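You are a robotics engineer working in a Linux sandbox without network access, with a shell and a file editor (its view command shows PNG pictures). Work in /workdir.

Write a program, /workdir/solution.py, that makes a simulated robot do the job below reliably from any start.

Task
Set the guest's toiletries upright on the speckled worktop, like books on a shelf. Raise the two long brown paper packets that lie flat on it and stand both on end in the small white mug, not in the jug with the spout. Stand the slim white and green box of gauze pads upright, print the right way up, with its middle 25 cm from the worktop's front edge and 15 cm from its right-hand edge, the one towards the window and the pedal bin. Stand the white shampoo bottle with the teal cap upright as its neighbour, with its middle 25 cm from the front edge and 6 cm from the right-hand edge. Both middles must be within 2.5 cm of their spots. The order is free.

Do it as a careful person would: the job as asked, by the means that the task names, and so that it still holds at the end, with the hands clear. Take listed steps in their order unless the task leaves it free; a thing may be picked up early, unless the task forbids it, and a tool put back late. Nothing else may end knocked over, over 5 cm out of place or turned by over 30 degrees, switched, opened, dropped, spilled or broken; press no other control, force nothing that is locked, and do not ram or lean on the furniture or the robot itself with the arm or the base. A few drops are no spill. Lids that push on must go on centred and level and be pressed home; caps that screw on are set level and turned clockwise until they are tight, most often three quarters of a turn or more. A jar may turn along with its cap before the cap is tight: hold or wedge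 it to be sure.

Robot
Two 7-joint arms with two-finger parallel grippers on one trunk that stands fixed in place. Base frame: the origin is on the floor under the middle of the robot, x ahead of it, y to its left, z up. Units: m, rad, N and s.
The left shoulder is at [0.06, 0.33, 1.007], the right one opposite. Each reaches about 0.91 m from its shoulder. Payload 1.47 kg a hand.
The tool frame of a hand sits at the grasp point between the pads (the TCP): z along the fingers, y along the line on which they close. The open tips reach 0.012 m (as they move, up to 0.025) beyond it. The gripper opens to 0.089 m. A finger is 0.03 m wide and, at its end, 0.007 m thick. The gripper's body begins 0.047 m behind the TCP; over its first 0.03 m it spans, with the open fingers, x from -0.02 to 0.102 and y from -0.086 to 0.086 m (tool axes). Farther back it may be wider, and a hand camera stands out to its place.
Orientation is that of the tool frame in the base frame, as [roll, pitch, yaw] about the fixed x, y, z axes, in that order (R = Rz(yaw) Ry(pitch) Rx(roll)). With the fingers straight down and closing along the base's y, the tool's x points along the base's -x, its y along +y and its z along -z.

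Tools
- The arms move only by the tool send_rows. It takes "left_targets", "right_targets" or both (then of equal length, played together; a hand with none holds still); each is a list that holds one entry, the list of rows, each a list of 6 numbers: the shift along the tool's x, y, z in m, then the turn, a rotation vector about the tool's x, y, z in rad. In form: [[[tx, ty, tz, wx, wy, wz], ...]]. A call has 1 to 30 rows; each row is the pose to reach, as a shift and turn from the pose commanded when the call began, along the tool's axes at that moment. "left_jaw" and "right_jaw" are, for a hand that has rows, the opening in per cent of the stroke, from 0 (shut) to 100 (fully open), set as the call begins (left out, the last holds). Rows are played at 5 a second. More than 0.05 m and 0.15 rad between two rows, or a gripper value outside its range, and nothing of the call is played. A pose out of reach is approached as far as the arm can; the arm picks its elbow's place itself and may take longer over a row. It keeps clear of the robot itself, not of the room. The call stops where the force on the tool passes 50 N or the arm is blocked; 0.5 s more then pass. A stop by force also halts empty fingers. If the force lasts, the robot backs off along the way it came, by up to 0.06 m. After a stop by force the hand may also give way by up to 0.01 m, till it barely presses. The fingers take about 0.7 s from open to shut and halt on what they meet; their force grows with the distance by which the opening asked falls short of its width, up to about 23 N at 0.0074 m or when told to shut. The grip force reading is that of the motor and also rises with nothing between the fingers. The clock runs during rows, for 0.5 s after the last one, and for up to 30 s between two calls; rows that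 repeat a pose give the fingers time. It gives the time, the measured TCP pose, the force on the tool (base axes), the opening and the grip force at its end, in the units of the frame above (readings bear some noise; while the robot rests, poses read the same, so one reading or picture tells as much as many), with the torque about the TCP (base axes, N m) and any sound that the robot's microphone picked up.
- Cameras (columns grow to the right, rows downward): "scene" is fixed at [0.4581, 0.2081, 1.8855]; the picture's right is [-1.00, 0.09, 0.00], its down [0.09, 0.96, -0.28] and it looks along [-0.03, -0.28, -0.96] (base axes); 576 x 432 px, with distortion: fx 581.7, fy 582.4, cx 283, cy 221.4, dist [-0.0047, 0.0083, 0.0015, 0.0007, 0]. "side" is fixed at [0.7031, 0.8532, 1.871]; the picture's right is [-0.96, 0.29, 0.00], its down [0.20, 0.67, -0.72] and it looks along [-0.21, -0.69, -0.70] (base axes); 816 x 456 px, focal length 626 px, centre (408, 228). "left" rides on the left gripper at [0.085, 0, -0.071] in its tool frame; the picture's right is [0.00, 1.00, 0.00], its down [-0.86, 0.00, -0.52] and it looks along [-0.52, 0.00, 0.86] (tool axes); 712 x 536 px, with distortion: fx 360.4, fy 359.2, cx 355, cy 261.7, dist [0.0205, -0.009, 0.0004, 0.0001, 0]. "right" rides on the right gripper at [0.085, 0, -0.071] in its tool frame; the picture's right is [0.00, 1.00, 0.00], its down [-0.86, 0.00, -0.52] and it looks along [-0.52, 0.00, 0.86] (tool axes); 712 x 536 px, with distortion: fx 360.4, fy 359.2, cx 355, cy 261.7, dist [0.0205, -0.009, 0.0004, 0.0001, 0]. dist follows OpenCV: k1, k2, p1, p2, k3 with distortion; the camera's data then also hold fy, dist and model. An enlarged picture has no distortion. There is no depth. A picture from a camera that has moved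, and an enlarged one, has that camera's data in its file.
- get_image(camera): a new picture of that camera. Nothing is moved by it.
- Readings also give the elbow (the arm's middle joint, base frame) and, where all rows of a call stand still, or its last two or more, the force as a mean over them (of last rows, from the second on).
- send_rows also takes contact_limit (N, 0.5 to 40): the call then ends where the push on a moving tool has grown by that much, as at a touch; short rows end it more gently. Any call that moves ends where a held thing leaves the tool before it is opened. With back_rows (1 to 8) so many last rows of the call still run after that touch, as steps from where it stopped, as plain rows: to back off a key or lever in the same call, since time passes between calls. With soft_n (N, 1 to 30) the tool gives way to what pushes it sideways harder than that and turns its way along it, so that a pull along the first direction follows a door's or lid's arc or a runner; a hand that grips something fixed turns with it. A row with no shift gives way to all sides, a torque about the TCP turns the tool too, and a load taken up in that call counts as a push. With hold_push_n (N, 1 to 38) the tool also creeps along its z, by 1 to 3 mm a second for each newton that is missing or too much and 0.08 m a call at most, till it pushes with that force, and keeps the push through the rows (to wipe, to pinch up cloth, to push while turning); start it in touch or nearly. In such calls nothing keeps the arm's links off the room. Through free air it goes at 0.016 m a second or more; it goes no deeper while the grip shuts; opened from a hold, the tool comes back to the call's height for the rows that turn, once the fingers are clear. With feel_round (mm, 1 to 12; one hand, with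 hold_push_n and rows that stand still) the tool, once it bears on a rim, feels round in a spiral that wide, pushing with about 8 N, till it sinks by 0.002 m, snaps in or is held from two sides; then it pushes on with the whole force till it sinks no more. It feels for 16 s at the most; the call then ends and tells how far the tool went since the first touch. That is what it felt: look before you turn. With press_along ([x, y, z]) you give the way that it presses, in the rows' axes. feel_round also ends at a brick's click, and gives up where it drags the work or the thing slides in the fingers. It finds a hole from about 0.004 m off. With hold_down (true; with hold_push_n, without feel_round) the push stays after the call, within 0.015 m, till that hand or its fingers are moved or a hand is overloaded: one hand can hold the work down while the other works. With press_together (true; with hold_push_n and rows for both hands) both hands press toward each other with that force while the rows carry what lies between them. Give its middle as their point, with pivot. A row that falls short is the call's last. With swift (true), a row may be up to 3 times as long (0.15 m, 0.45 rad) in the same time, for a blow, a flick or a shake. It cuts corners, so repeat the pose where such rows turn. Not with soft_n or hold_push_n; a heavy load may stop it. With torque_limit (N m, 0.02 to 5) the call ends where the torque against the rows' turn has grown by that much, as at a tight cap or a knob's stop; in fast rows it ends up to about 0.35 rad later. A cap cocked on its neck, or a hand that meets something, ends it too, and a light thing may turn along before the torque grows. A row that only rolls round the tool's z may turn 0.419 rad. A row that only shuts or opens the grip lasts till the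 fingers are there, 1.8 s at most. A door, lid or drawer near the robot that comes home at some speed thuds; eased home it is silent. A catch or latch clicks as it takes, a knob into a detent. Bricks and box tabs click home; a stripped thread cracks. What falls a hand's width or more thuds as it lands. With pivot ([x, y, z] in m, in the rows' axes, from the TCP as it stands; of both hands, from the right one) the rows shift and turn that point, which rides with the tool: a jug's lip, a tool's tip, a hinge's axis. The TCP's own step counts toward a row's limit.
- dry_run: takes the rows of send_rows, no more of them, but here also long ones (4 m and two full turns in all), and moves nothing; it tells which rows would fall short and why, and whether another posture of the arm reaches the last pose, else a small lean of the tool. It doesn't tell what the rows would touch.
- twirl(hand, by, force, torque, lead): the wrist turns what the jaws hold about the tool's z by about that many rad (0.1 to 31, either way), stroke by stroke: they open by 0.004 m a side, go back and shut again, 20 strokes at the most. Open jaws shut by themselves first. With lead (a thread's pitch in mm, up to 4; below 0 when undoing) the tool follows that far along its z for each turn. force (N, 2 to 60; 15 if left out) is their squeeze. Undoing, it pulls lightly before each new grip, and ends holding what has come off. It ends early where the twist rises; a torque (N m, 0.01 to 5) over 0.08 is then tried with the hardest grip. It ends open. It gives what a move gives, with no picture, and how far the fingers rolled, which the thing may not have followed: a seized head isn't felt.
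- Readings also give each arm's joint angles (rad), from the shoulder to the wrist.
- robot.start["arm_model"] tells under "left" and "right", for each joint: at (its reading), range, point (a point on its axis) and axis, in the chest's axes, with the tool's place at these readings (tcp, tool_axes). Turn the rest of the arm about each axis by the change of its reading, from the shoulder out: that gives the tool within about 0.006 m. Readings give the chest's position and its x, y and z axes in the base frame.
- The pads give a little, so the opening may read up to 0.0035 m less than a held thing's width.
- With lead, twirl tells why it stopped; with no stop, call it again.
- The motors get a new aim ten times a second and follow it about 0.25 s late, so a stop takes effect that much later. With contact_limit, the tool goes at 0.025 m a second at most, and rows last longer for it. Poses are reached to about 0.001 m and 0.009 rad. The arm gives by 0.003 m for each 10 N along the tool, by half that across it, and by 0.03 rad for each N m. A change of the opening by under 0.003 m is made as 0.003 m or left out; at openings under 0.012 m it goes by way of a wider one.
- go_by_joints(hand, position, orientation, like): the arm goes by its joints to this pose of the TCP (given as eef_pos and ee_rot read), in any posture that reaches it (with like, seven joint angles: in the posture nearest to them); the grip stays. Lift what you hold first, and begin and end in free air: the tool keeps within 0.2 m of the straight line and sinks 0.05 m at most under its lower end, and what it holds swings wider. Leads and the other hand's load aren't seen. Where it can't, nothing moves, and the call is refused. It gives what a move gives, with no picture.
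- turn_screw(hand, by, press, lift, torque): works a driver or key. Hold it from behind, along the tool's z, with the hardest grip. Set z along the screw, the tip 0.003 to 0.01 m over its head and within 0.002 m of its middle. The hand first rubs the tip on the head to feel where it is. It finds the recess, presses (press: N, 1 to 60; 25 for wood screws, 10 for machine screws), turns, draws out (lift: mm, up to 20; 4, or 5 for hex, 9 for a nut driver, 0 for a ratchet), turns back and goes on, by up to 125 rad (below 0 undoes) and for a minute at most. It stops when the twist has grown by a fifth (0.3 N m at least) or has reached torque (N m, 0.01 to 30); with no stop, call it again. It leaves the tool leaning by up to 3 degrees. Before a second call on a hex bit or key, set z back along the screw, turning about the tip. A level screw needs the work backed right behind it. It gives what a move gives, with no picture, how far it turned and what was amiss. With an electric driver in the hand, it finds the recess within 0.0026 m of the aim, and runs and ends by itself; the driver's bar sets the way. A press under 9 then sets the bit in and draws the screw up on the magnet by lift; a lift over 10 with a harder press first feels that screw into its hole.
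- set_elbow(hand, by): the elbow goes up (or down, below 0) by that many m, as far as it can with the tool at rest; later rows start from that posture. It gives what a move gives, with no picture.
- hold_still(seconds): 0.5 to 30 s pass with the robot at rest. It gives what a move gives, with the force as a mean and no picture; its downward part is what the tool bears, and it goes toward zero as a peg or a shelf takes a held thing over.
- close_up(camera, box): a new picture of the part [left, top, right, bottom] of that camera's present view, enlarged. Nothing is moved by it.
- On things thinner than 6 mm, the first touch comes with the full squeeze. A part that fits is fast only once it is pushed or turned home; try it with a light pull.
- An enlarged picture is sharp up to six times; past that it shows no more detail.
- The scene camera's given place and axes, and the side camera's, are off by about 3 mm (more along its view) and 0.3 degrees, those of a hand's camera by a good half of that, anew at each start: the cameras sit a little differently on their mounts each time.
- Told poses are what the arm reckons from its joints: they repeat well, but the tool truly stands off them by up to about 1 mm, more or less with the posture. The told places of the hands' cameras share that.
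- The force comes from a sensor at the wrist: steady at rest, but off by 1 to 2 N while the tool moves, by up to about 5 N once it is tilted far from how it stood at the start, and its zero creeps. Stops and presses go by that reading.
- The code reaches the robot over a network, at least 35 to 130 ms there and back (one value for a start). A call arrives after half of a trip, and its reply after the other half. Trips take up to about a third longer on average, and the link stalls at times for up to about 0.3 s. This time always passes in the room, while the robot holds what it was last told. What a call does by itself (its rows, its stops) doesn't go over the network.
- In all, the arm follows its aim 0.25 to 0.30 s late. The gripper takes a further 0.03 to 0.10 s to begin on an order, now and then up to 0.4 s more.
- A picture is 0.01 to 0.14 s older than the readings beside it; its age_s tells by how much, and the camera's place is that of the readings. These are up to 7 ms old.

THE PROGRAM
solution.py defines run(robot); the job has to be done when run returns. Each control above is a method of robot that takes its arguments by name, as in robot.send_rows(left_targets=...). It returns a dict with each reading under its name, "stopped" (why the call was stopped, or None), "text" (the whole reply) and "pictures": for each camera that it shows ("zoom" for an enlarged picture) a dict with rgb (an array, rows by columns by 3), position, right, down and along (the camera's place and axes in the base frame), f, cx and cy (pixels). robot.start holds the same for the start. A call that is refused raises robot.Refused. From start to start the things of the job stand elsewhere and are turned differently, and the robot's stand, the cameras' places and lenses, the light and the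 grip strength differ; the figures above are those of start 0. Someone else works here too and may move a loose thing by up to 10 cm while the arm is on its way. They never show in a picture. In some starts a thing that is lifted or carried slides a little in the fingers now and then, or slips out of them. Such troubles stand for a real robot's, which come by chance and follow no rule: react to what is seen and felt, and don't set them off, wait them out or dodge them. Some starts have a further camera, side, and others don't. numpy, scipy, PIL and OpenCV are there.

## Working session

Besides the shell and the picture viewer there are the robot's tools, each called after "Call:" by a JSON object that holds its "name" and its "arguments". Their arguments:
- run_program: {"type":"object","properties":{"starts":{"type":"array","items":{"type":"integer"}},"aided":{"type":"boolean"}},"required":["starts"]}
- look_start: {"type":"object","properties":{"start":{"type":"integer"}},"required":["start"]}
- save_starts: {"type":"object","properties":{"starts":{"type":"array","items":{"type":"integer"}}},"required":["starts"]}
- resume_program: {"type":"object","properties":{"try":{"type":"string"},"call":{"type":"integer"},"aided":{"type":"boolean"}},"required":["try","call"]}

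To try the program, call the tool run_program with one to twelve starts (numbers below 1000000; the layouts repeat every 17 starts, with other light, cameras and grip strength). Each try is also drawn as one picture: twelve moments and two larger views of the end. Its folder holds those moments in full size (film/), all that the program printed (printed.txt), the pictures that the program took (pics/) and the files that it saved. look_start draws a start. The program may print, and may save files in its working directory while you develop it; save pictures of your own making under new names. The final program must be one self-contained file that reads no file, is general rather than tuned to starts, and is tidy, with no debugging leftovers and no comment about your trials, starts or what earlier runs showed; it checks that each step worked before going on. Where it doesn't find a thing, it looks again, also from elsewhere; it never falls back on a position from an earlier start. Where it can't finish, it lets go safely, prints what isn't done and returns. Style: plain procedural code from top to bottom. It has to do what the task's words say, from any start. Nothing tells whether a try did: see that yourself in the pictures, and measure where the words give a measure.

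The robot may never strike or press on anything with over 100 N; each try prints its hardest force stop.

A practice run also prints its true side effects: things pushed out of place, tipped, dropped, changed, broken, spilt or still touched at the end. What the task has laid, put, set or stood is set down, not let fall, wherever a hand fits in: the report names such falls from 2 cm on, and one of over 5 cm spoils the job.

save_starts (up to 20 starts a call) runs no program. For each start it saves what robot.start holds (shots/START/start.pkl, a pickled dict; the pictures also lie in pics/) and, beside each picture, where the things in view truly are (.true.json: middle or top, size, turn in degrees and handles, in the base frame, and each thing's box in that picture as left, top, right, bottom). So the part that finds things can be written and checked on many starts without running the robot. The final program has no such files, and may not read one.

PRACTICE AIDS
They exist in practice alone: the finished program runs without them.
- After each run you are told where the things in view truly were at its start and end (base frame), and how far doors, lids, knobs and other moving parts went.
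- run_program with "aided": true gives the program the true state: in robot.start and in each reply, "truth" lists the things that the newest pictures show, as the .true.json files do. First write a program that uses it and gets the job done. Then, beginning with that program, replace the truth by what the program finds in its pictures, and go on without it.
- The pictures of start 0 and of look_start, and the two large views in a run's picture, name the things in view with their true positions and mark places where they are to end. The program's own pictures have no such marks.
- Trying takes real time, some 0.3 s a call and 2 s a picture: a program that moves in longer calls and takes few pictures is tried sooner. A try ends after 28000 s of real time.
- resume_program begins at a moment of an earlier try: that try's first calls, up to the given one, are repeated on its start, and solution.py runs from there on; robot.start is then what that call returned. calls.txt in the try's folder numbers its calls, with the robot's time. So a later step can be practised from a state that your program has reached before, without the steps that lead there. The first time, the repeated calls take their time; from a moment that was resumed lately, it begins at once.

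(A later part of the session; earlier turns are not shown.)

View /workdir/dev/v.png

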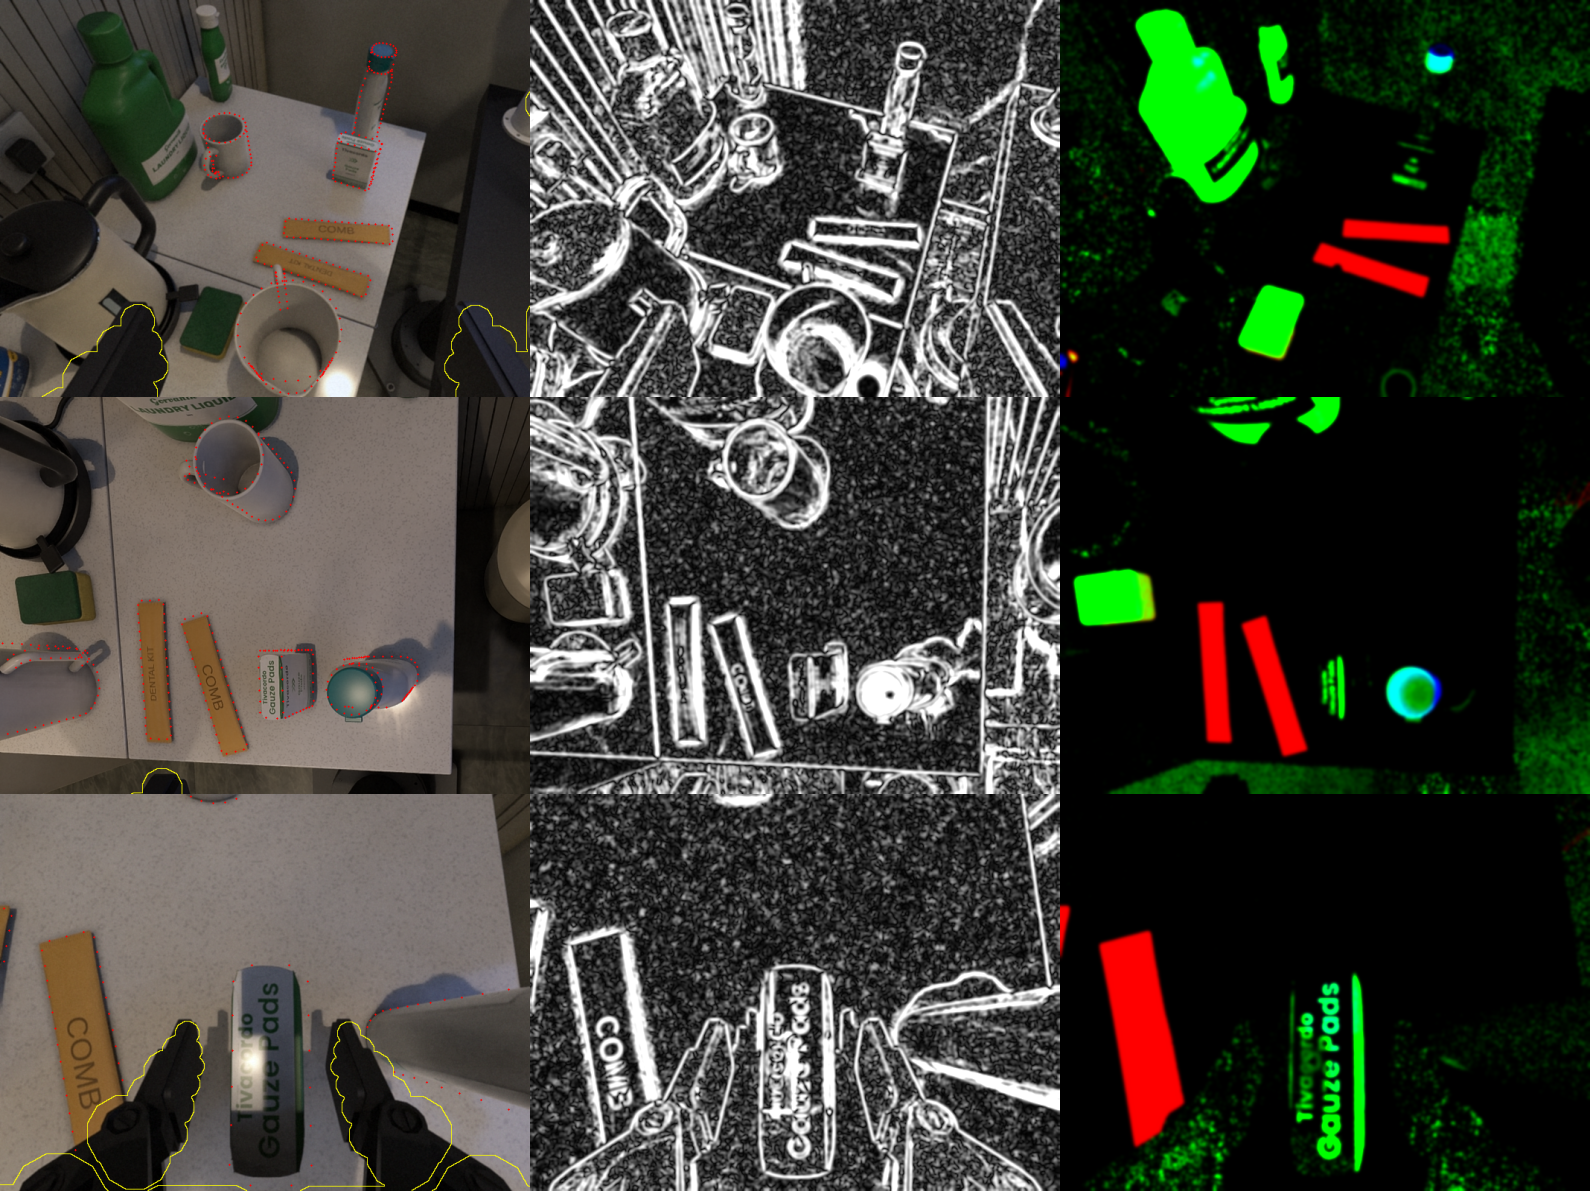

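```bash
cd /workdir; wc -l src/*.py dev/*.py; cat src/p1_base.py
```

```text
   304 src/p1_base.py
   270 src/p2_vision.py
   321 src/p3_plan.py
   190 src/p4_act.py
  1085 dev/_m.py
    34 dev/base_explore.py
    11 dev/build.py
    18 dev/c1.py
    72 dev/hook.py
    43 dev/lib.py
    12 dev/logs.py
    13 dev/mont.py
    20 dev/oracle.py
     9 dev/summ.py
    25 dev/t1.py
    12 dev/t2.py
    35 dev/t3.py
    12 dev/t4.py
    43 dev/t5.py
    15 dev/t6.py
    14 dev/t7.py
    28 dev/t8.py
    23 dev/t9.py
     6 dev/v1.py
    22 dev/vis.py
    22 dev/world.py
    32 dev/x1.py
  2691 total
"""Stand two packets in the mug, and the gauze box and the shampoo bottle on their spots.

The program looks the worktop over with the hand cameras, plans one move with a model of the arms
and the room, carries it out with further looks on the way, and repeats until all is in place.

Poses are 4 x 4 matrices in the base frame. A thing's frame sits at its middle, with x across its
wide side (or towards its handle), y across its thin side and z along its height. The worktop's
frame sits on its front right corner, with x towards the wall and y to the left.
"""
import itertools

import cv2
import numpy as np
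from scipy.spatial.distance import cdist
from scipy.spatial.transform import Rotation

X, Y, Z = np.eye(3)
HANDS = ("left", "right")
PACKETS = ("packet 1", "packet 2")
TO_DO = ("box", "bottle") + PACKETS
THINGS = TO_DO + ("mug", "jug")
STROKE = 0.0888
CAMERA_PLACE = np.array([0.085, 0, -0.071])

WORKTOP_HEIGHT, WORKTOP_WIDTH, WORKTOP_DEPTH = 0.77, 0.46, 0.546
SPOTS = {"box": (0.25, 0.15), "bottle": (0.25, 0.06)}
SIZE = {"packet": (0.039, 0.011, 0.1925), "box": (0.072, 0.026, 0.105), "bottle": (0.076, 0.044, 0.205),
        "mug": (0.078, 0.078, 0.095), "jug": (0.12, 0.12, 0.145)}
MUG_BORE, MUG_FLOOR = 0.035, 0.007

# Solids are given as x from, x to, y from, y to, z from, z to and the radius of the upright edges.
SOLIDS = {
    "packet": [(-0.0195, 0.0195, -0.006, 0.006, -0.097, 0.097, 0)],
    "box": [(-0.036, 0.036, -0.014, 0.014, -0.053, 0.053, 0)],
    "bottle": [(-0.038, 0.038, -0.022, 0.022, -0.103, 0.045, 0.018), (-0.032, 0.032, -0.021, 0.021, 0.04, 0.06, 0.02),
               (-0.022, 0.022, -0.025, 0.025, 0.06, 0.103, 0.02)],
    "mug": [(-0.039, 0.039, -0.039, 0.039, -0.048, 0.048, 0.039), (0.03, 0.078, -0.008, 0.008, -0.03, 0.04, 0)],
    "jug": [(-0.066, 0.06, -0.06, 0.06, -0.073, 0.073, 0.06), (0.05, 0.098, -0.008, 0.008, -0.05, 0.06, 0)],
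}
FURNITURE = [(0, 0.55, 0, 1.0, -0.8, 0, 0)]
KEEP_OUT = [
    (0.42, 0.6, 0, 0.5, 0, 0.3, 0),           # back strip of the worktop, where other bottles are kept
    (0.26, 0.6, 0.46, 1.0, 0, 0.25, 0.06),    # kettle corner of the next unit
    (0.34, 0.41, 0.425, 0.5, 0, 0.25, 0.02),  # kettle handle
    (0.16, 0.3, 0.47, 0.7, 0, 0.04, 0),       # sponge
    (0.34, 0.6, 0.04, 0.9, 0.565, 1.2, 0),    # shelf
    (0.54, 1.0, -1, 2, -1, 2, 0),             # back wall
    (-2, 1, -1, -0.39, -1, 2, 0),             # window wall
    (-0.33, 0.38, -1, -0.35, 0.29, 0.35, 0),  # window sill
    (-1.5, -0.54, -1, -0.04, -1, 2, 0),       # tall cupboard
]
STAND = [(-0.17, 0.17, -0.45, 0.45, 0.6, 0.75, 0), (-0.15, -0.07, -0.04, 0.04, 0.7, 2.0, 0.04),
         (-0.2, 0.02, -0.1, 0.1, 1.5, 2.0, 0.05)]

# Spheres round the right arm when it points straight up: link, centre from the shoulder, radius.
ARM_SPHERES = [
    (0, 0, 0, -0.2, 0.05), (0, 0, 0, -0.1, 0.05), (0, 0, 0, 0, 0.06),
    (1, 0, 0.075, 0, 0.06), (1, 0, 0.075, 0.06, 0.055), (1, 0, 0.03, 0.12, 0.06), (1, 0, 0, 0.18, 0.055),
    (2, 0.02, 0.01, 0.25, 0.06), (2, 0.052, 0.04, 0.293, 0.06), (2, 0.052, -0.02, 0.293, 0.06),
    (3, 0.052, -0.085, 0.293, 0.06), (3, 0.015, -0.08, 0.33, 0.056), (3, -0.025, -0.07, 0.37, 0.056),
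    (3, -0.025, -0.03, 0.42, 0.056), (3, -0.025, 0, 0.46, 0.05), (4, -0.025, 0, 0.515, 0.048),
    (4, -0.025, -0.045, 0.555, 0.04), (4, -0.025, -0.07, 0.595, 0.038), (4, -0.025, -0.062, 0.635, 0.044),
    (5, -0.025, -0.015, 0.635, 0.046), (5, -0.025, 0.03, 0.635, 0.048), (5, -0.062, 0.01, 0.655, 0.05),
    (5, -0.101, 0, 0.625, 0.044), (5, -0.101, 0, 0.67, 0.044), (5, -0.101, 0, 0.715, 0.046),
]


# ---------------------------------------------------------------- geometry

def kind_of(name):
    return name.split()[0]


def unit(v):
    return v / np.maximum(np.linalg.norm(v, axis=-1, keepdims=True), 1e-9)


def heading(angle):
    return np.stack([np.cos(angle), np.sin(angle), np.zeros_like(angle, float)], -1)


def turn(vector):
    return Rotation.from_rotvec(vector).as_matrix()


def axes(z, x):
    """Rotation with the given z axis, and its x axis as near to x as can be."""
    z = unit(np.asarray(z, float))
    x = unit(x - z * np.sum(x * z, -1, keepdims=True))
    return np.stack([x, np.cross(z, x), np.broadcast_to(z, x.shape)], -1)


def pose(place, rotation=np.eye(3)):
    place, rotation = np.asarray(place, float), np.asarray(rotation)
    T = np.zeros(np.broadcast_shapes(place.shape[:-1], rotation.shape[:-2]) + (4, 4))
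    T[..., :3, :3], T[..., :3, 3], T[..., 3, 3] = rotation, place, 1
    return T


def shifted(T, by):
    return pose(T[:3, 3] + by, T[:3, :3])


def at_height(T, z):
    return shifted(T, (z - T[2, 3]) * Z)


def apply(T, points):
    """Points (n x 3) under one pose or many."""
    return np.asarray(points) @ np.swapaxes(T[..., :3, :3], -1, -2) + T[..., None, :3, 3]


def local(T, points):
    return (points - T[:3, 3]) @ T[:3, :3]


def apart(A, B):
    """Distance and angle between two poses."""
    return np.linalg.norm(A[:3, 3] - B[:3, 3]), Rotation.from_matrix(A[:3, :3].T @ B[:3, :3]).magnitude()


def grid(*ranges):
    return np.stack(np.meshgrid(*ranges, indexing="ij"), -1).reshape(-1, len(ranges)).astype(float)


def line(A, B, step=0.025, long_way=False):
    """Poses in even steps from just after A up to B."""
    spin = Rotation.from_matrix(A[:3, :3].T @ B[:3, :3]).as_rotvec()
    if long_way:
        spin = spin - 2 * np.pi * unit(spin)
    shift = B[:3, 3] - A[:3, 3]
    count = int(max(np.linalg.norm(shift) / step, np.linalg.norm(spin) / 0.1)) + 1
    share = np.arange(1, count + 1)[:, None] / count
    return pose(A[:3, 3] + share * shift, A[:3, :3] @ turn(share * spin))


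def through(corners, step=0.025):
    return np.concatenate([line(A, B, step) for A, B in zip(corners, corners[1:])])


def gaps(points, radii, solids):
    """Distance from each sphere to the nearest of the solids, a list of (frame, solid)."""
    frames, sizes = np.array([frame for frame, _ in solids]), np.array([solid for _, solid in solids])
    low, high, rounding = sizes[:, None, 0:6:2], sizes[:, None, 1:6:2], sizes[:, None, 6]
    inside = (points.reshape(-1, 3) - frames[:, None, :3, 3]) @ frames[:, :3, :3]
    out = np.abs(inside - (low + high) / 2) - (high - low) / 2
    a, b, c = out[..., 0] + rounding, out[..., 1] + rounding, out[..., 2]
    side = np.sqrt(np.maximum(a, 0) ** 2 + np.maximum(b, 0) ** 2) + np.minimum(np.maximum(a, b), 0) - rounding
    whole = np.sqrt(np.maximum(side, 0) ** 2 + np.maximum(c, 0) ** 2) + np.minimum(np.maximum(side, c), 0)
    return whole.min(0).reshape(points.shape[:-1]) - radii


def gap_along(poses, spheres, solids):
    """Least distance to the solids of spheres (n x 4) that ride on the poses."""
    return gaps(apply(poses, spheres[:, :3]), spheres[:, 3], solids).min()


def half_height(name, T):
    """How far a thing reaches below its middle."""
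    return np.abs(T[2, :3]) @ SIZE[kind_of(name)] / 2


def thing_spheres(name):
    """Spheres that fill a thing."""
    wide, thin, tall = SIZE[kind_of(name)]
    radius = thin / 2
    across, along = wide / 2 - radius, tall / 2 - min(radius, 0.02)
    centres = grid(np.linspace(-across, across, 3), [0], np.linspace(-along, along, int(tall / 0.018)))
    return np.c_[centres, np.full(len(centres), radius)]


# ---------------------------------------------------------------- model of the robot

def tip_reach(opening):
    """How far the finger tips stand beyond the TCP; they swing forward as they shut."""
    return np.sqrt(0.055 ** 2 - (opening / 2 - 0.009) ** 2) - 0.03


def finger_spheres(opening):
    tip = tip_reach(opening)
    return np.array([(x, side * (opening / 2 + out), tip - back, out) for side in (-1, 1) for x in (-0.01, 0, 0.01)
                     for back, out in ((0.004, 0.005), (0.014, 0.006), (0.025, 0.0075), (0.036, 0.008))])


def palm_spheres(opening):
    """The gripper without its fingers: links, body, camera and the box on its back."""
    tip, half = tip_reach(opening), opening / 2
    spheres = [(x, side * (half + out), tip - back, 0.011) for side in (-1, 1) for x in (-0.006, 0.006)
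               for out, back in ((0.014, 0.045), (0.023, 0.062), (0.032, 0.08))]
    spheres += [(x, y, -0.062, 0.019) for x in (-0.005, 0.016) for y in (-0.037, -0.012, 0.012, 0.037)]
    spheres += [(x, y, z, radius) for x, z, radius in ((0.003, -0.085, 0.033), (0, -0.12, 0.039))
                for y in (-0.024, 0, 0.024)]
    spheres += [(-0.043, y, z, 0.018) for y in (-0.009, 0.009) for z in (-0.09, -0.11)]
    spheres += [(0.092, 0, -0.083, 0.021), (0.068, 0, -0.1, 0.012), (0.048, 0, -0.113, 0.012), (0, 0, -0.168, 0.054)]
    return np.array(spheres)


def hand_spheres(opening):
    return np.vstack([finger_spheres(opening), palm_spheres(opening)])


def make_arm(start, hand):
    model = start["arm_model"][hand]
    chest = pose(start["chest position"], np.array(start["chest axes"]).T)
    points, along = apply(chest, model["point"]), unit(np.array(model["axis"]) @ chest[:3, :3].T)
    twist = np.zeros((7, 4, 4))
    twist[:, :3, :3] = np.cross(np.eye(3), along[:, None])
    twist[:, :3, 3] = np.cross(points, along)
    limits = np.array(model["range"]) + (0.15, -0.15)
    limits[3], limits[5] = (0.5, 2.7), (-0.9, 2.5)
    arm = {"at": np.array(model["at"]), "twist": twist, "twist2": twist @ twist, "points": points, "along": along,
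           "limits": limits, "tool": chest @ pose(model["tcp"], axes(model["tool_axes"][2], model["tool_axes"][0]))}
    table = np.array(ARM_SPHERES) * (1, 1, -1 if hand == "left" else 1, 1, 1)
    arm["link"], arm["radii"] = table[:, 0].astype(int), table[:, 4]
    upright = np.linalg.inv(links(arm, np.zeros(7)))[arm["link"]]
    arm["centres"] = np.einsum("nij,nj->ni", upright, np.c_[table[:, 1:4] + points[0], np.ones(len(table))])
    return arm


def links(arm, joints):
    """How each link has moved from where the arm's model shows it."""
    angle = (joints - arm["at"])[..., None, None]
    moves = np.eye(4) + np.sin(angle) * arm["twist"] + (1 - np.cos(angle)) * arm["twist2"]
    for i in range(1, 7):
        moves[..., i, :, :] = moves[..., i - 1, :, :] @ moves[..., i, :, :]
    return moves


def tool_at(arm, joints):
    return links(arm, joints)[..., 6, :, :] @ arm["tool"]


def arm_centres(arm, joints):
    return np.einsum("...nij,nj->...ni", links(arm, joints)[..., arm["link"], :3, :], arm["centres"])


def step_towards(arm, joints, goal):
    """The least joint motion towards a tool pose, as the arm itself would choose it, and the miss before it."""
    moves = links(arm, joints)
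    tool = moves[6] @ arm["tool"]
    along = np.einsum("nij,nj->ni", moves[:, :3, :3], arm["along"])
    points = np.einsum("nij,nj->ni", moves[:, :3, :3], arm["points"]) + moves[:, :3, 3]
    jacobian = np.vstack([np.cross(along, tool[:3, 3] - points).T, along.T])
    miss = np.r_[goal[:3, 3] - tool[:3, 3], cv2.Rodrigues(goal[:3, :3] @ tool[:3, :3].T)[0].ravel()]
    step = jacobian.T @ np.linalg.solve(jacobian @ jacobian.T + 1e-5 * np.eye(6), miss)
    return step, np.linalg.norm(miss)


def follow(arm, joints, path):
    """The joint angles along a path, or None if the arm cannot follow it smoothly."""
    trail = []
    for goal in path:
        before = joints
        for _ in range(2):
            step, miss = step_towards(arm, joints, goal)
            joints = joints + step
        if miss > 0.03 or np.abs(joints - before).max() > 0.3 or not within_limits(arm, joints, before):
            return None
        trail.append(joints)
    return np.array(trail)


def within_limits(arm, joints, before=None):
    """Whether the joints are within their limits, or at least on their way back from before."""
    low, high = arm["limits"].T
    if before is not None:
        low, high = np.minimum(low, before - 0.01), np.maximum(high, before + 0.01)
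    return bool(np.all((joints >= low) & (joints <= high)))


def postures(arm, goal):
    """Joint angles that reach a tool pose, with the elbow upright and swung to either side."""
    wrist = goal[:3, 3] - 0.25 * goal[:3, 2] - arm["points"][0]
    facing = np.arctan2(wrist[1], wrist[0]) * np.sign(arm["along"][0, 2])
    found = []
    for swing in (0, -0.7, 0.7, -1.3, 1.3):
        joints = np.array([facing - swing, 0.1, swing, 1.8, 0, 1.0, 0])
        roll = tool_at(arm, joints)[:3, :3].T @ goal[:3, 0]
        joints[6] = np.arctan2(roll[1], roll[0]) * np.sign(arm["along"][6] @ arm["tool"][:3, 2])
        for _ in range(25):
            step, miss = step_towards(arm, joints, goal)
            joints = joints + step * min(1, 0.4 / (np.abs(step).max() + 1e-9))
            if miss < 1e-4:
                break
        joints[6] = (joints[6] + np.pi) % (2 * np.pi) - np.pi
        if miss < 1e-3 and within_limits(arm, joints) and all(np.abs(joints - q).max() > 0.25 for q in found):
            found.append(joints)
    return found


def robot_spheres(S, hand):
    """Spheres round an arm and its hand as they stand now."""
    arm, palm = S["arm"][hand], hand_spheres(S["now"][hand + "_opening"])
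    return np.vstack([np.c_[arm_centres(arm, joints_of(S, hand)), arm["radii"]],
                      np.c_[apply(tool_of(S, hand), palm[:, :3]), palm[:, 3]]])


def joints_of(S, hand):
    return np.array(S["now"][hand + "_joint angles"])


def tool_of(S, hand):
    return pose(S["now"][hand + "_eef_pos"], Rotation.from_euler("xyz", S["now"][hand + "_ee_rot"]).as_matrix())
```

```bash
cd /workdir; cat src/p2_vision.py
```

```text
# ---------------------------------------------------------------- what the things look like

BROWN, TEAL, GREEN = 2, 3, 4  # layers of a picture's cues, after the two that hold its edges


def ring(wide, thin, rounding, height, count=20):
    """Points round a level rectangle with rounded corners, given by its half sizes."""
    way = heading((np.arange(count) + 0.5) * 2 * np.pi / count)
    return rounding * way + np.sign(way) * (wide - rounding, thin - rounding, 0) + height * Z


def handle(path, half_width):
    """Rings round a strap that follows a path of (x, z) points."""
    path = np.insert(np.array(path), 1, 0, axis=1)
    outward, way = np.cross(unit(np.gradient(path, axis=0)), Y), heading((np.arange(8) + 0.5) * np.pi / 4)
    return path[:, None] + 0.005 * way[:, :1] * outward[:, None] + half_width * way[:, 1:2] * Y


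def edge_points(begin, end, one_side, other_side, sharp):
    """Rows of point, direction, the normals of the two faces that meet there, and whether they meet sharply."""
    count = max(round(np.linalg.norm(end - begin) / 0.012), 1)
    return [np.r_[begin + (end - begin) * (i + 0.5) / count, unit(end - begin), one_side, other_side, sharp]
            for i in range(count)]


def skin_edges(rings, ends=(), sharp=False):
    """Edges of a skin over rings: those along it, and those round the end rings named."""
    rings, rows = np.array(rings), []
    ahead = np.roll(rings, -1, 1)
    normals = unit(np.cross(ahead[1:] - rings[:-1], rings[1:] - ahead[:-1]))
    normals *= np.sign(np.sum(normals * (rings[1:] - rings[1:].mean(1, keepdims=True))))
    for i, j in np.ndindex(normals.shape[:2]):
        rows += edge_points(rings[i, j], rings[i + 1, j], normals[i, j], normals[i, j - 1], sharp)
    for end, j in itertools.product(ends, range(rings.shape[1])):
        rows += edge_points(rings[end, j], ahead[end, j], normals[end, j], Z if end else -Z, True)
    return rows


def marks(layer, weight, points, normal):
    """Rows of point, normal, cue layer and weight; a weight below 0 says that the colour is not there."""
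    return np.c_[points, np.broadcast_to(normal, points.shape), [(layer, weight)] * len(points)]


def make_looks():
    """For each kind, its edges and its colour marks."""
    corners, along = ring(0.0195, 0.096, 0, 0, 4)[:, (0, 2, 1)], np.linspace(-0.088, 0.088, 12)
    packet = [row for i in range(4) for row in edge_points(corners[i - 1], corners[i], Y, -Y, True)]
    around = np.vstack([grid((-0.026, 0.026), [0], along), grid((-0.012, 0, 0.012), [0], (-0.103, 0.103))])
    packet_marks = [marks(BROWN, weight, points, side * Y) for side in (-1, 1)
                    for weight, points in ((1, grid((-0.013, 0, 0.013), [0], along)), (-0.6, around))]

    box = skin_edges([ring(0.036, 0.013, 0, height, 4) for height in (-0.0525, 0.0525)], (0, -1), True)
    box_marks = [marks(GREEN, 1, grid(np.linspace(-0.025, 0.025, 6), (-0.004, 0.004), [0.0525]), Z)]
    for side, (weight, across, heights) in itertools.product((-1, 1), (
            (1, (-0.027, -0.009, 0.009, 0.027), (0.05, -0.034, -0.044)),
            (1, (-0.005, 0.005), (0.013, -0.002, -0.01)),
            (-1, (-0.027, 0.027), (0.024, 0.013, -0.002, -0.018)),
            (-1, (-0.01, 0.01), (0.025, -0.026)))):
        box_marks.append(marks(GREEN, weight, grid(across, [side * 0.013], heights), side * Y))
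    box_marks.append(marks(GREEN, -0.6, grid((-0.044, 0.044), (-0.008, 0, 0.008), [0.0525]), Z))

    body = [ring(0.038, 0.022, 0.019, -0.1025), ring(0.038, 0.022, 0.019, 0.04), ring(0.021, 0.019, 0.019, 0.07)]
    cap = [ring(0.02, 0.02, 0.02, height) for height in (0.073, 0.1025)]
    bottle = skin_edges(body, (0,)) + skin_edges(cap, (0, -1))
    bottle_marks = [marks(TEAL, 1, grid((-0.01, 0, 0.01), (-0.01, 0, 0.01), [0.1025]), Z)]
    for weight, height in ((1, 0.081), (1, 0.095), (-0.5, 0.062)):
        points = ring(0.02, 0.02, 0.02, height, 12)
        bottle_marks.append(marks(TEAL, weight, points, unit(points * (1, 1, 0))))

    mug = skin_edges([ring(0.038, 0.038, 0.038, height, 24) for height in (-0.046, 0.0475)], (0, -1))
    mug += skin_edges(handle([(0.042, 0.025), (0.055, 0.028), (0.068, 0.02), (0.072, 0.003), (0.062, -0.02),
                              (0.044, -0.033)], 0.007))
    jug = skin_edges([ring(0.052, 0.052, 0.052, -0.071, 28), ring(0.059, 0.059, 0.059, 0.0725, 28)], (0, -1))
    jug += skin_edges(handle([(0.06, 0.054), (0.08, 0.054), (0.087, 0.043), (0.087, -0.022), (0.078, -0.036),
                              (0.057, -0.039)], 0.006))
    plain = [np.zeros((0, 8))]
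    return {kind: (np.array(edges), np.vstack(colours)) for kind, edges, colours in (
        ("packet", packet, packet_marks), ("box", box, box_marks), ("bottle", bottle, bottle_marks),
        ("mug", mug, plain), ("jug", jug, plain))}


LOOKS = make_looks()


# ---------------------------------------------------------------- pictures

def camera_pose(picture):
    return pose(picture["position"], np.array([picture["right"], picture["down"], picture["along"]]).T)


def view_of(picture, camera):
    return {"pose": camera, "f": picture["f"], "centre": np.array([picture["cx"], picture["cy"]]),
            "size": np.array(picture["rgb"].shape[1::-1])}


def project(view, points):
    """Pixels and depths of points."""
    seen = local(view["pose"], points)
    depth = np.maximum(seen[..., 2:], 1e-3)
    return view["centre"] + view["f"] * seen[..., :2] / depth, depth[..., 0]


def in_picture(view, pixels):
    return np.all((pixels > 2) & (pixels < view["size"] - 3), -1)


def sample(image, pixels):
    column, row = np.rint(pixels).astype(int).T
    return image[row, column]


def ramp(values, low, high):
    return np.clip((values - low) / (high - low), 0, 1)


def add_cues(S, hand, view):
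    """Work out a picture's edges, as strength with doubled angle, and how brown, teal and green it is."""
    image = np.log(cv2.GaussianBlur(view["rgb"].astype(np.float32), (0, 0), 0.9) + 6)
    warm, leafy = image[..., 0] - image[..., 2], image[..., 1] - (image[..., 0] + image[..., 2]) / 2
    pixels, _ = project(view, apply(S["top"], grid(np.linspace(0.04, 0.38, 24), np.linspace(0.04, 0.42, 24), [0])))
    pixels = pixels[in_picture(view, pixels)]
    if len(pixels) > 300 and not S["held"]:
        S["white"][hand] = np.median(sample(warm, pixels)), np.median(sample(leafy, pixels))
    warm, leafy = warm - S["white"][hand][0], leafy - S["white"][hand][1]
    layers = np.dstack([image.mean(2), 0.5 * warm])
    across, down = (cv2.Sobel(layers, -1, *order, scale=1 / 8) for order in ((1, 0), (0, 1)))
    strongest = cv2.dilate(np.sum(across ** 2 + down ** 2, 2), np.ones((3, 3))) + 0.012 ** 2
    view["cues"] = np.dstack([
        np.sum(across ** 2 - down ** 2, 2) / strongest, np.sum(2 * across * down, 2) / strongest,
        ramp(warm, 0.28, 0.52) * ramp(leafy / np.maximum(warm, 0.1), 0.42, 0.3) * ramp(leafy, 0, 0.05),
        ramp(-warm, 0.2, 0.45) * ramp(leafy, 0.02, 0.1),
        np.clip((leafy - 0.25 * np.abs(warm) - 0.01) / 0.07, 0, 3)]).astype(np.float32)
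    view["blurred"] = {}
    return view


def take_view(S, hand):
    """A picture of a hand's camera, enlarged to the part that shows the worktop and what stands on it."""
    first = S["robot"].start
    mount = np.linalg.inv(tool_of({"now": first}, hand)) @ camera_pose(first["pictures"][hand])
    whole = view_of(first["pictures"][hand], tool_of(S, hand) @ mount)
    region = np.vstack([grid((-0.05, 0.42), (-0.05, 0.6), (0,)), grid((-0.01, 0.36), (0.03, 0.42), (0.21,))])
    pixels = np.clip(project(whole, apply(S["top"], region))[0], 0, whole["size"])
    half = whole["size"] / 2 * max((np.ptp(pixels, axis=0) / whole["size"]).max(), 0.4)
    middle = np.clip((pixels.min(0) + pixels.max(0)) / 2, half, whole["size"] - half)
    box = [int(side) for side in np.r_[middle - half, middle + half]]
    picture = S["robot"].close_up(camera=hand, box=box)["pictures"]["zoom"]
    return add_cues(S, hand, {**view_of(picture, camera_pose(picture)), "rgb": picture["rgb"],
                              "robot": np.vstack([robot_spheres(S, side) for side in HANDS])})


def cues_of(view, blur):
    """The cues blurred by about so many pixels, scaled so that a clean edge still gives 1."""
    level = int(np.clip(np.rint(2 * np.log2(blur)), 0, 8))
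    if level not in view["blurred"]:
        sigma = 2 ** (level / 2)
        gain = np.float32([np.hypot(1, sigma)] * 2 + [1] * 3)
        view["blurred"][level] = cv2.GaussianBlur(view["cues"], (0, 0), sigma) * gain
    return view["blurred"][level]


def cover(view, things):
    """For each pixel, the depth behind which the robot or one of the things hides the view."""
    pixels, depths = project(view, view["robot"][:, :3])
    shapes = [(depth - radius, pixel + ring(1, 1, 1, 0, 12)[:, :2] * view["f"] * radius / (depth - radius / 2))
              for pixel, depth, radius in zip(pixels, depths, view["robot"][:, 3]) if depth > 1.5 * radius]
    for name, T in things.items():
        for x0, x1, y0, y1, z0, z1, rounding in SOLIDS[kind_of(name)]:
            rim = ring((x1 - x0) / 2 + 0.002, (y1 - y0) / 2, rounding, 0, 12) + ((x0 + x1) / 2, (y0 + y1) / 2, 0)
            pixels, depths = project(view, apply(T, np.vstack([rim + z0 * Z, rim + z1 * Z])))
            if depths.min() > 0.01:
                shapes.append((depths.min() if name in PACKETS else np.percentile(depths, 25), pixels))
    depth_map = np.full(view["size"][::-1], 9, np.float32)
    for depth, pixels in sorted(shapes, key=lambda shape: -shape[0]):
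        cv2.fillConvexPoly(depth_map, cv2.convexHull(np.clip(pixels, -9999, 9999).astype(np.int32)), depth)
    return depth_map


# ---------------------------------------------------------------- finding things

def visible(view, seen_from, points, facing):
    """For a model's points under many poses: the pose and point numbers, pixels and rays of those in sight."""
    which, point = np.nonzero(facing)
    rays = (seen_from[:, :3, :3] @ points.T + seen_from[:, :3, 3:])[which, :, point]
    pixels = view["centre"] + view["f"] * rays[:, :2] / np.maximum(rays[:, 2:], 1e-3)
    shown = np.flatnonzero(in_picture(view, pixels) & (rays[:, 2] > 0.02))
    shown = shown[sample(view["cover"], pixels[shown]) > rays[shown, 2]]
    return which[shown], point[shown], pixels[shown], rays[shown]


def match(views, kind, poses, tolerance, stride=1):
    """How well a thing at each pose agrees with the pictures (about 0 to 1), and how much of it they show."""
    edges, colours = LOOKS[kind][0][::stride], LOOKS[kind][1][::stride]
    sums, middle = np.zeros((4, len(poses))), poses[:, :3, 3].mean(0)
    for view in views:
        seen_from = np.linalg.inv(view["pose"]) @ poses
        eyes = -np.einsum("nij,ni->nj", seen_from[:, :3, :3], seen_from[:, :3, 3])
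        cues = cues_of(view, tolerance * view["f"] / max(np.linalg.norm(middle - view["pose"][:3, 3]), 0.15))
        one, other, front = (eyes @ normals.T > np.sum(points * normals, 1) + least for points, normals, least in (
            (edges[:, :3], edges[:, 6:9], 0), (edges[:, :3], edges[:, 9:12], 0),
            (colours[:, :3], colours[:, 3:6], 0.2 * np.linalg.norm(eyes, axis=1, keepdims=True))))
        which, point, pixels, rays = visible(view, seen_from, edges[:, :3],
                                             (one ^ other) | (one & (edges[:, 12] > 0)))
        way = (seen_from[:, :3, :3] @ edges[:, 3:6].T)[which, :, point]
        way = way[:, :2] - rays[:, :2] / rays[:, 2:] * way[:, 2:]
        length, found = np.sum(way ** 2, 1) + 1e-9, sample(cues, pixels)
        agree = (found[:, 0] * (way[:, 1] ** 2 - way[:, 0] ** 2) - 2 * found[:, 1] * way[:, 0] * way[:, 1]) / length
        weight = np.minimum(np.sqrt(length), 1)
        sums[0] += np.bincount(which, weight * np.tanh(np.maximum(1.3 * agree, -0.3)), len(poses))
        sums[1] += np.bincount(which, weight, len(poses))
        which, point, pixels, _ = visible(view, seen_from, colours[:, :3], front)
        found = sample(cues, pixels)[np.arange(len(point)), colours[point, 6].astype(int)]
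        sums[2] += np.bincount(which, colours[point, 7] * np.minimum(found, 1), len(poses))
        sums[3] += np.bincount(which, np.maximum(colours[point, 7], 0), len(poses))
    outline, colour = sums[0] / (sums[1] + 8 / stride), sums[2] / (sums[3] + 4 / stride)
    return (outline + colour) / 2 if len(colours) else outline, sums[1] * stride


def refine(views, kind, poses, freedom, rounds, frame=None):
    """Improve poses by random steps that shrink, dropping the worst as it goes. Returns the best and its match.

    Freedom scales the shifts along and turns about the frame's axes; without a frame, about the base's axes
    through the thing's middle.
    """
    dice = np.random.default_rng(0)
    for step in rounds:
        tries = max(300 // len(poses), 12)
        moves = dice.normal(size=(len(poses), tries, 6)) * freedom * step * (dice.random((len(poses), tries, 6)) < 0.7)
        moves[:, 0] = 0
        about = pose(poses[:, None, :3, 3]) if frame is None else frame
        moved = pose(moves[..., :3], turn(moves[..., 3:].reshape(-1, 3)).reshape(len(poses), tries, 3, 3))
        tried = about @ moved @ np.linalg.inv(about) @ poses[:, None]
        scores = match(views, kind, tried.reshape(-1, 4, 4), max(0.7 * step, 0.0015))[0].reshape(len(poses), tries)
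        poses = tried[np.arange(len(poses)), scores.argmax(1)][np.argsort(-scores.max(1))][:(len(poses) + 1) // 2]
    score, shown = match(views, kind, poses[:1], 0.002)
    return poses[0], score[0], shown[0]


def covered(views, things, name):
    """The views, each with what hides a thing in it."""
    others = {other: T for other, T in things.items() if other != name}
    return [{**view, "cover": cover(view, others)} for view in views]


def resting_poses(S, kind, lying):
    """A coarse grid of all poses in which a thing may rest on the worktop."""
    rests = [turn(-np.pi / 2 * X), turn(np.pi / 2 * Y)][:1 if kind == "packet" else 2] if lying else [np.eye(3)]
    count = {"mug": 8, "jug": 8}.get(kind, 24 if lying and kind != "packet" else 12)
    circle = np.pi if count == 12 else 2 * np.pi
    places = grid(np.arange(0, 0.42, 0.01), np.arange(0, 0.66 if kind == "jug" else 0.56, 0.01), [0])
    return np.concatenate([S["top"] @ pose(places + half_height(kind, pose(Z, rest)) * Z, turn(yaw * Z) @ rest)
                           for rest in rests for yaw in np.arange(count) * circle / count])


def best_of(views, kind, poses, freedom):
    """The best fit that can be reached from a wide choice of poses."""
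    scores = np.concatenate([match(views, kind, poses[i:i + 3000], 0.006, 3)[0] for i in range(0, len(poses), 3000)])
    poses = poses[np.argsort(-scores)[:1500]]
    poses = poses[np.argsort(-match(views, kind, poses, 0.005)[0])[:48]]
    return refine(views, kind, poses, freedom, (0.005, 0.004, 0.003, 0.003, 0.002, 0.002, 0.0015, 0.001, 0.001))


def find_worktop(S, views):
    return True


def update_things(S, views, search):
    pass
```

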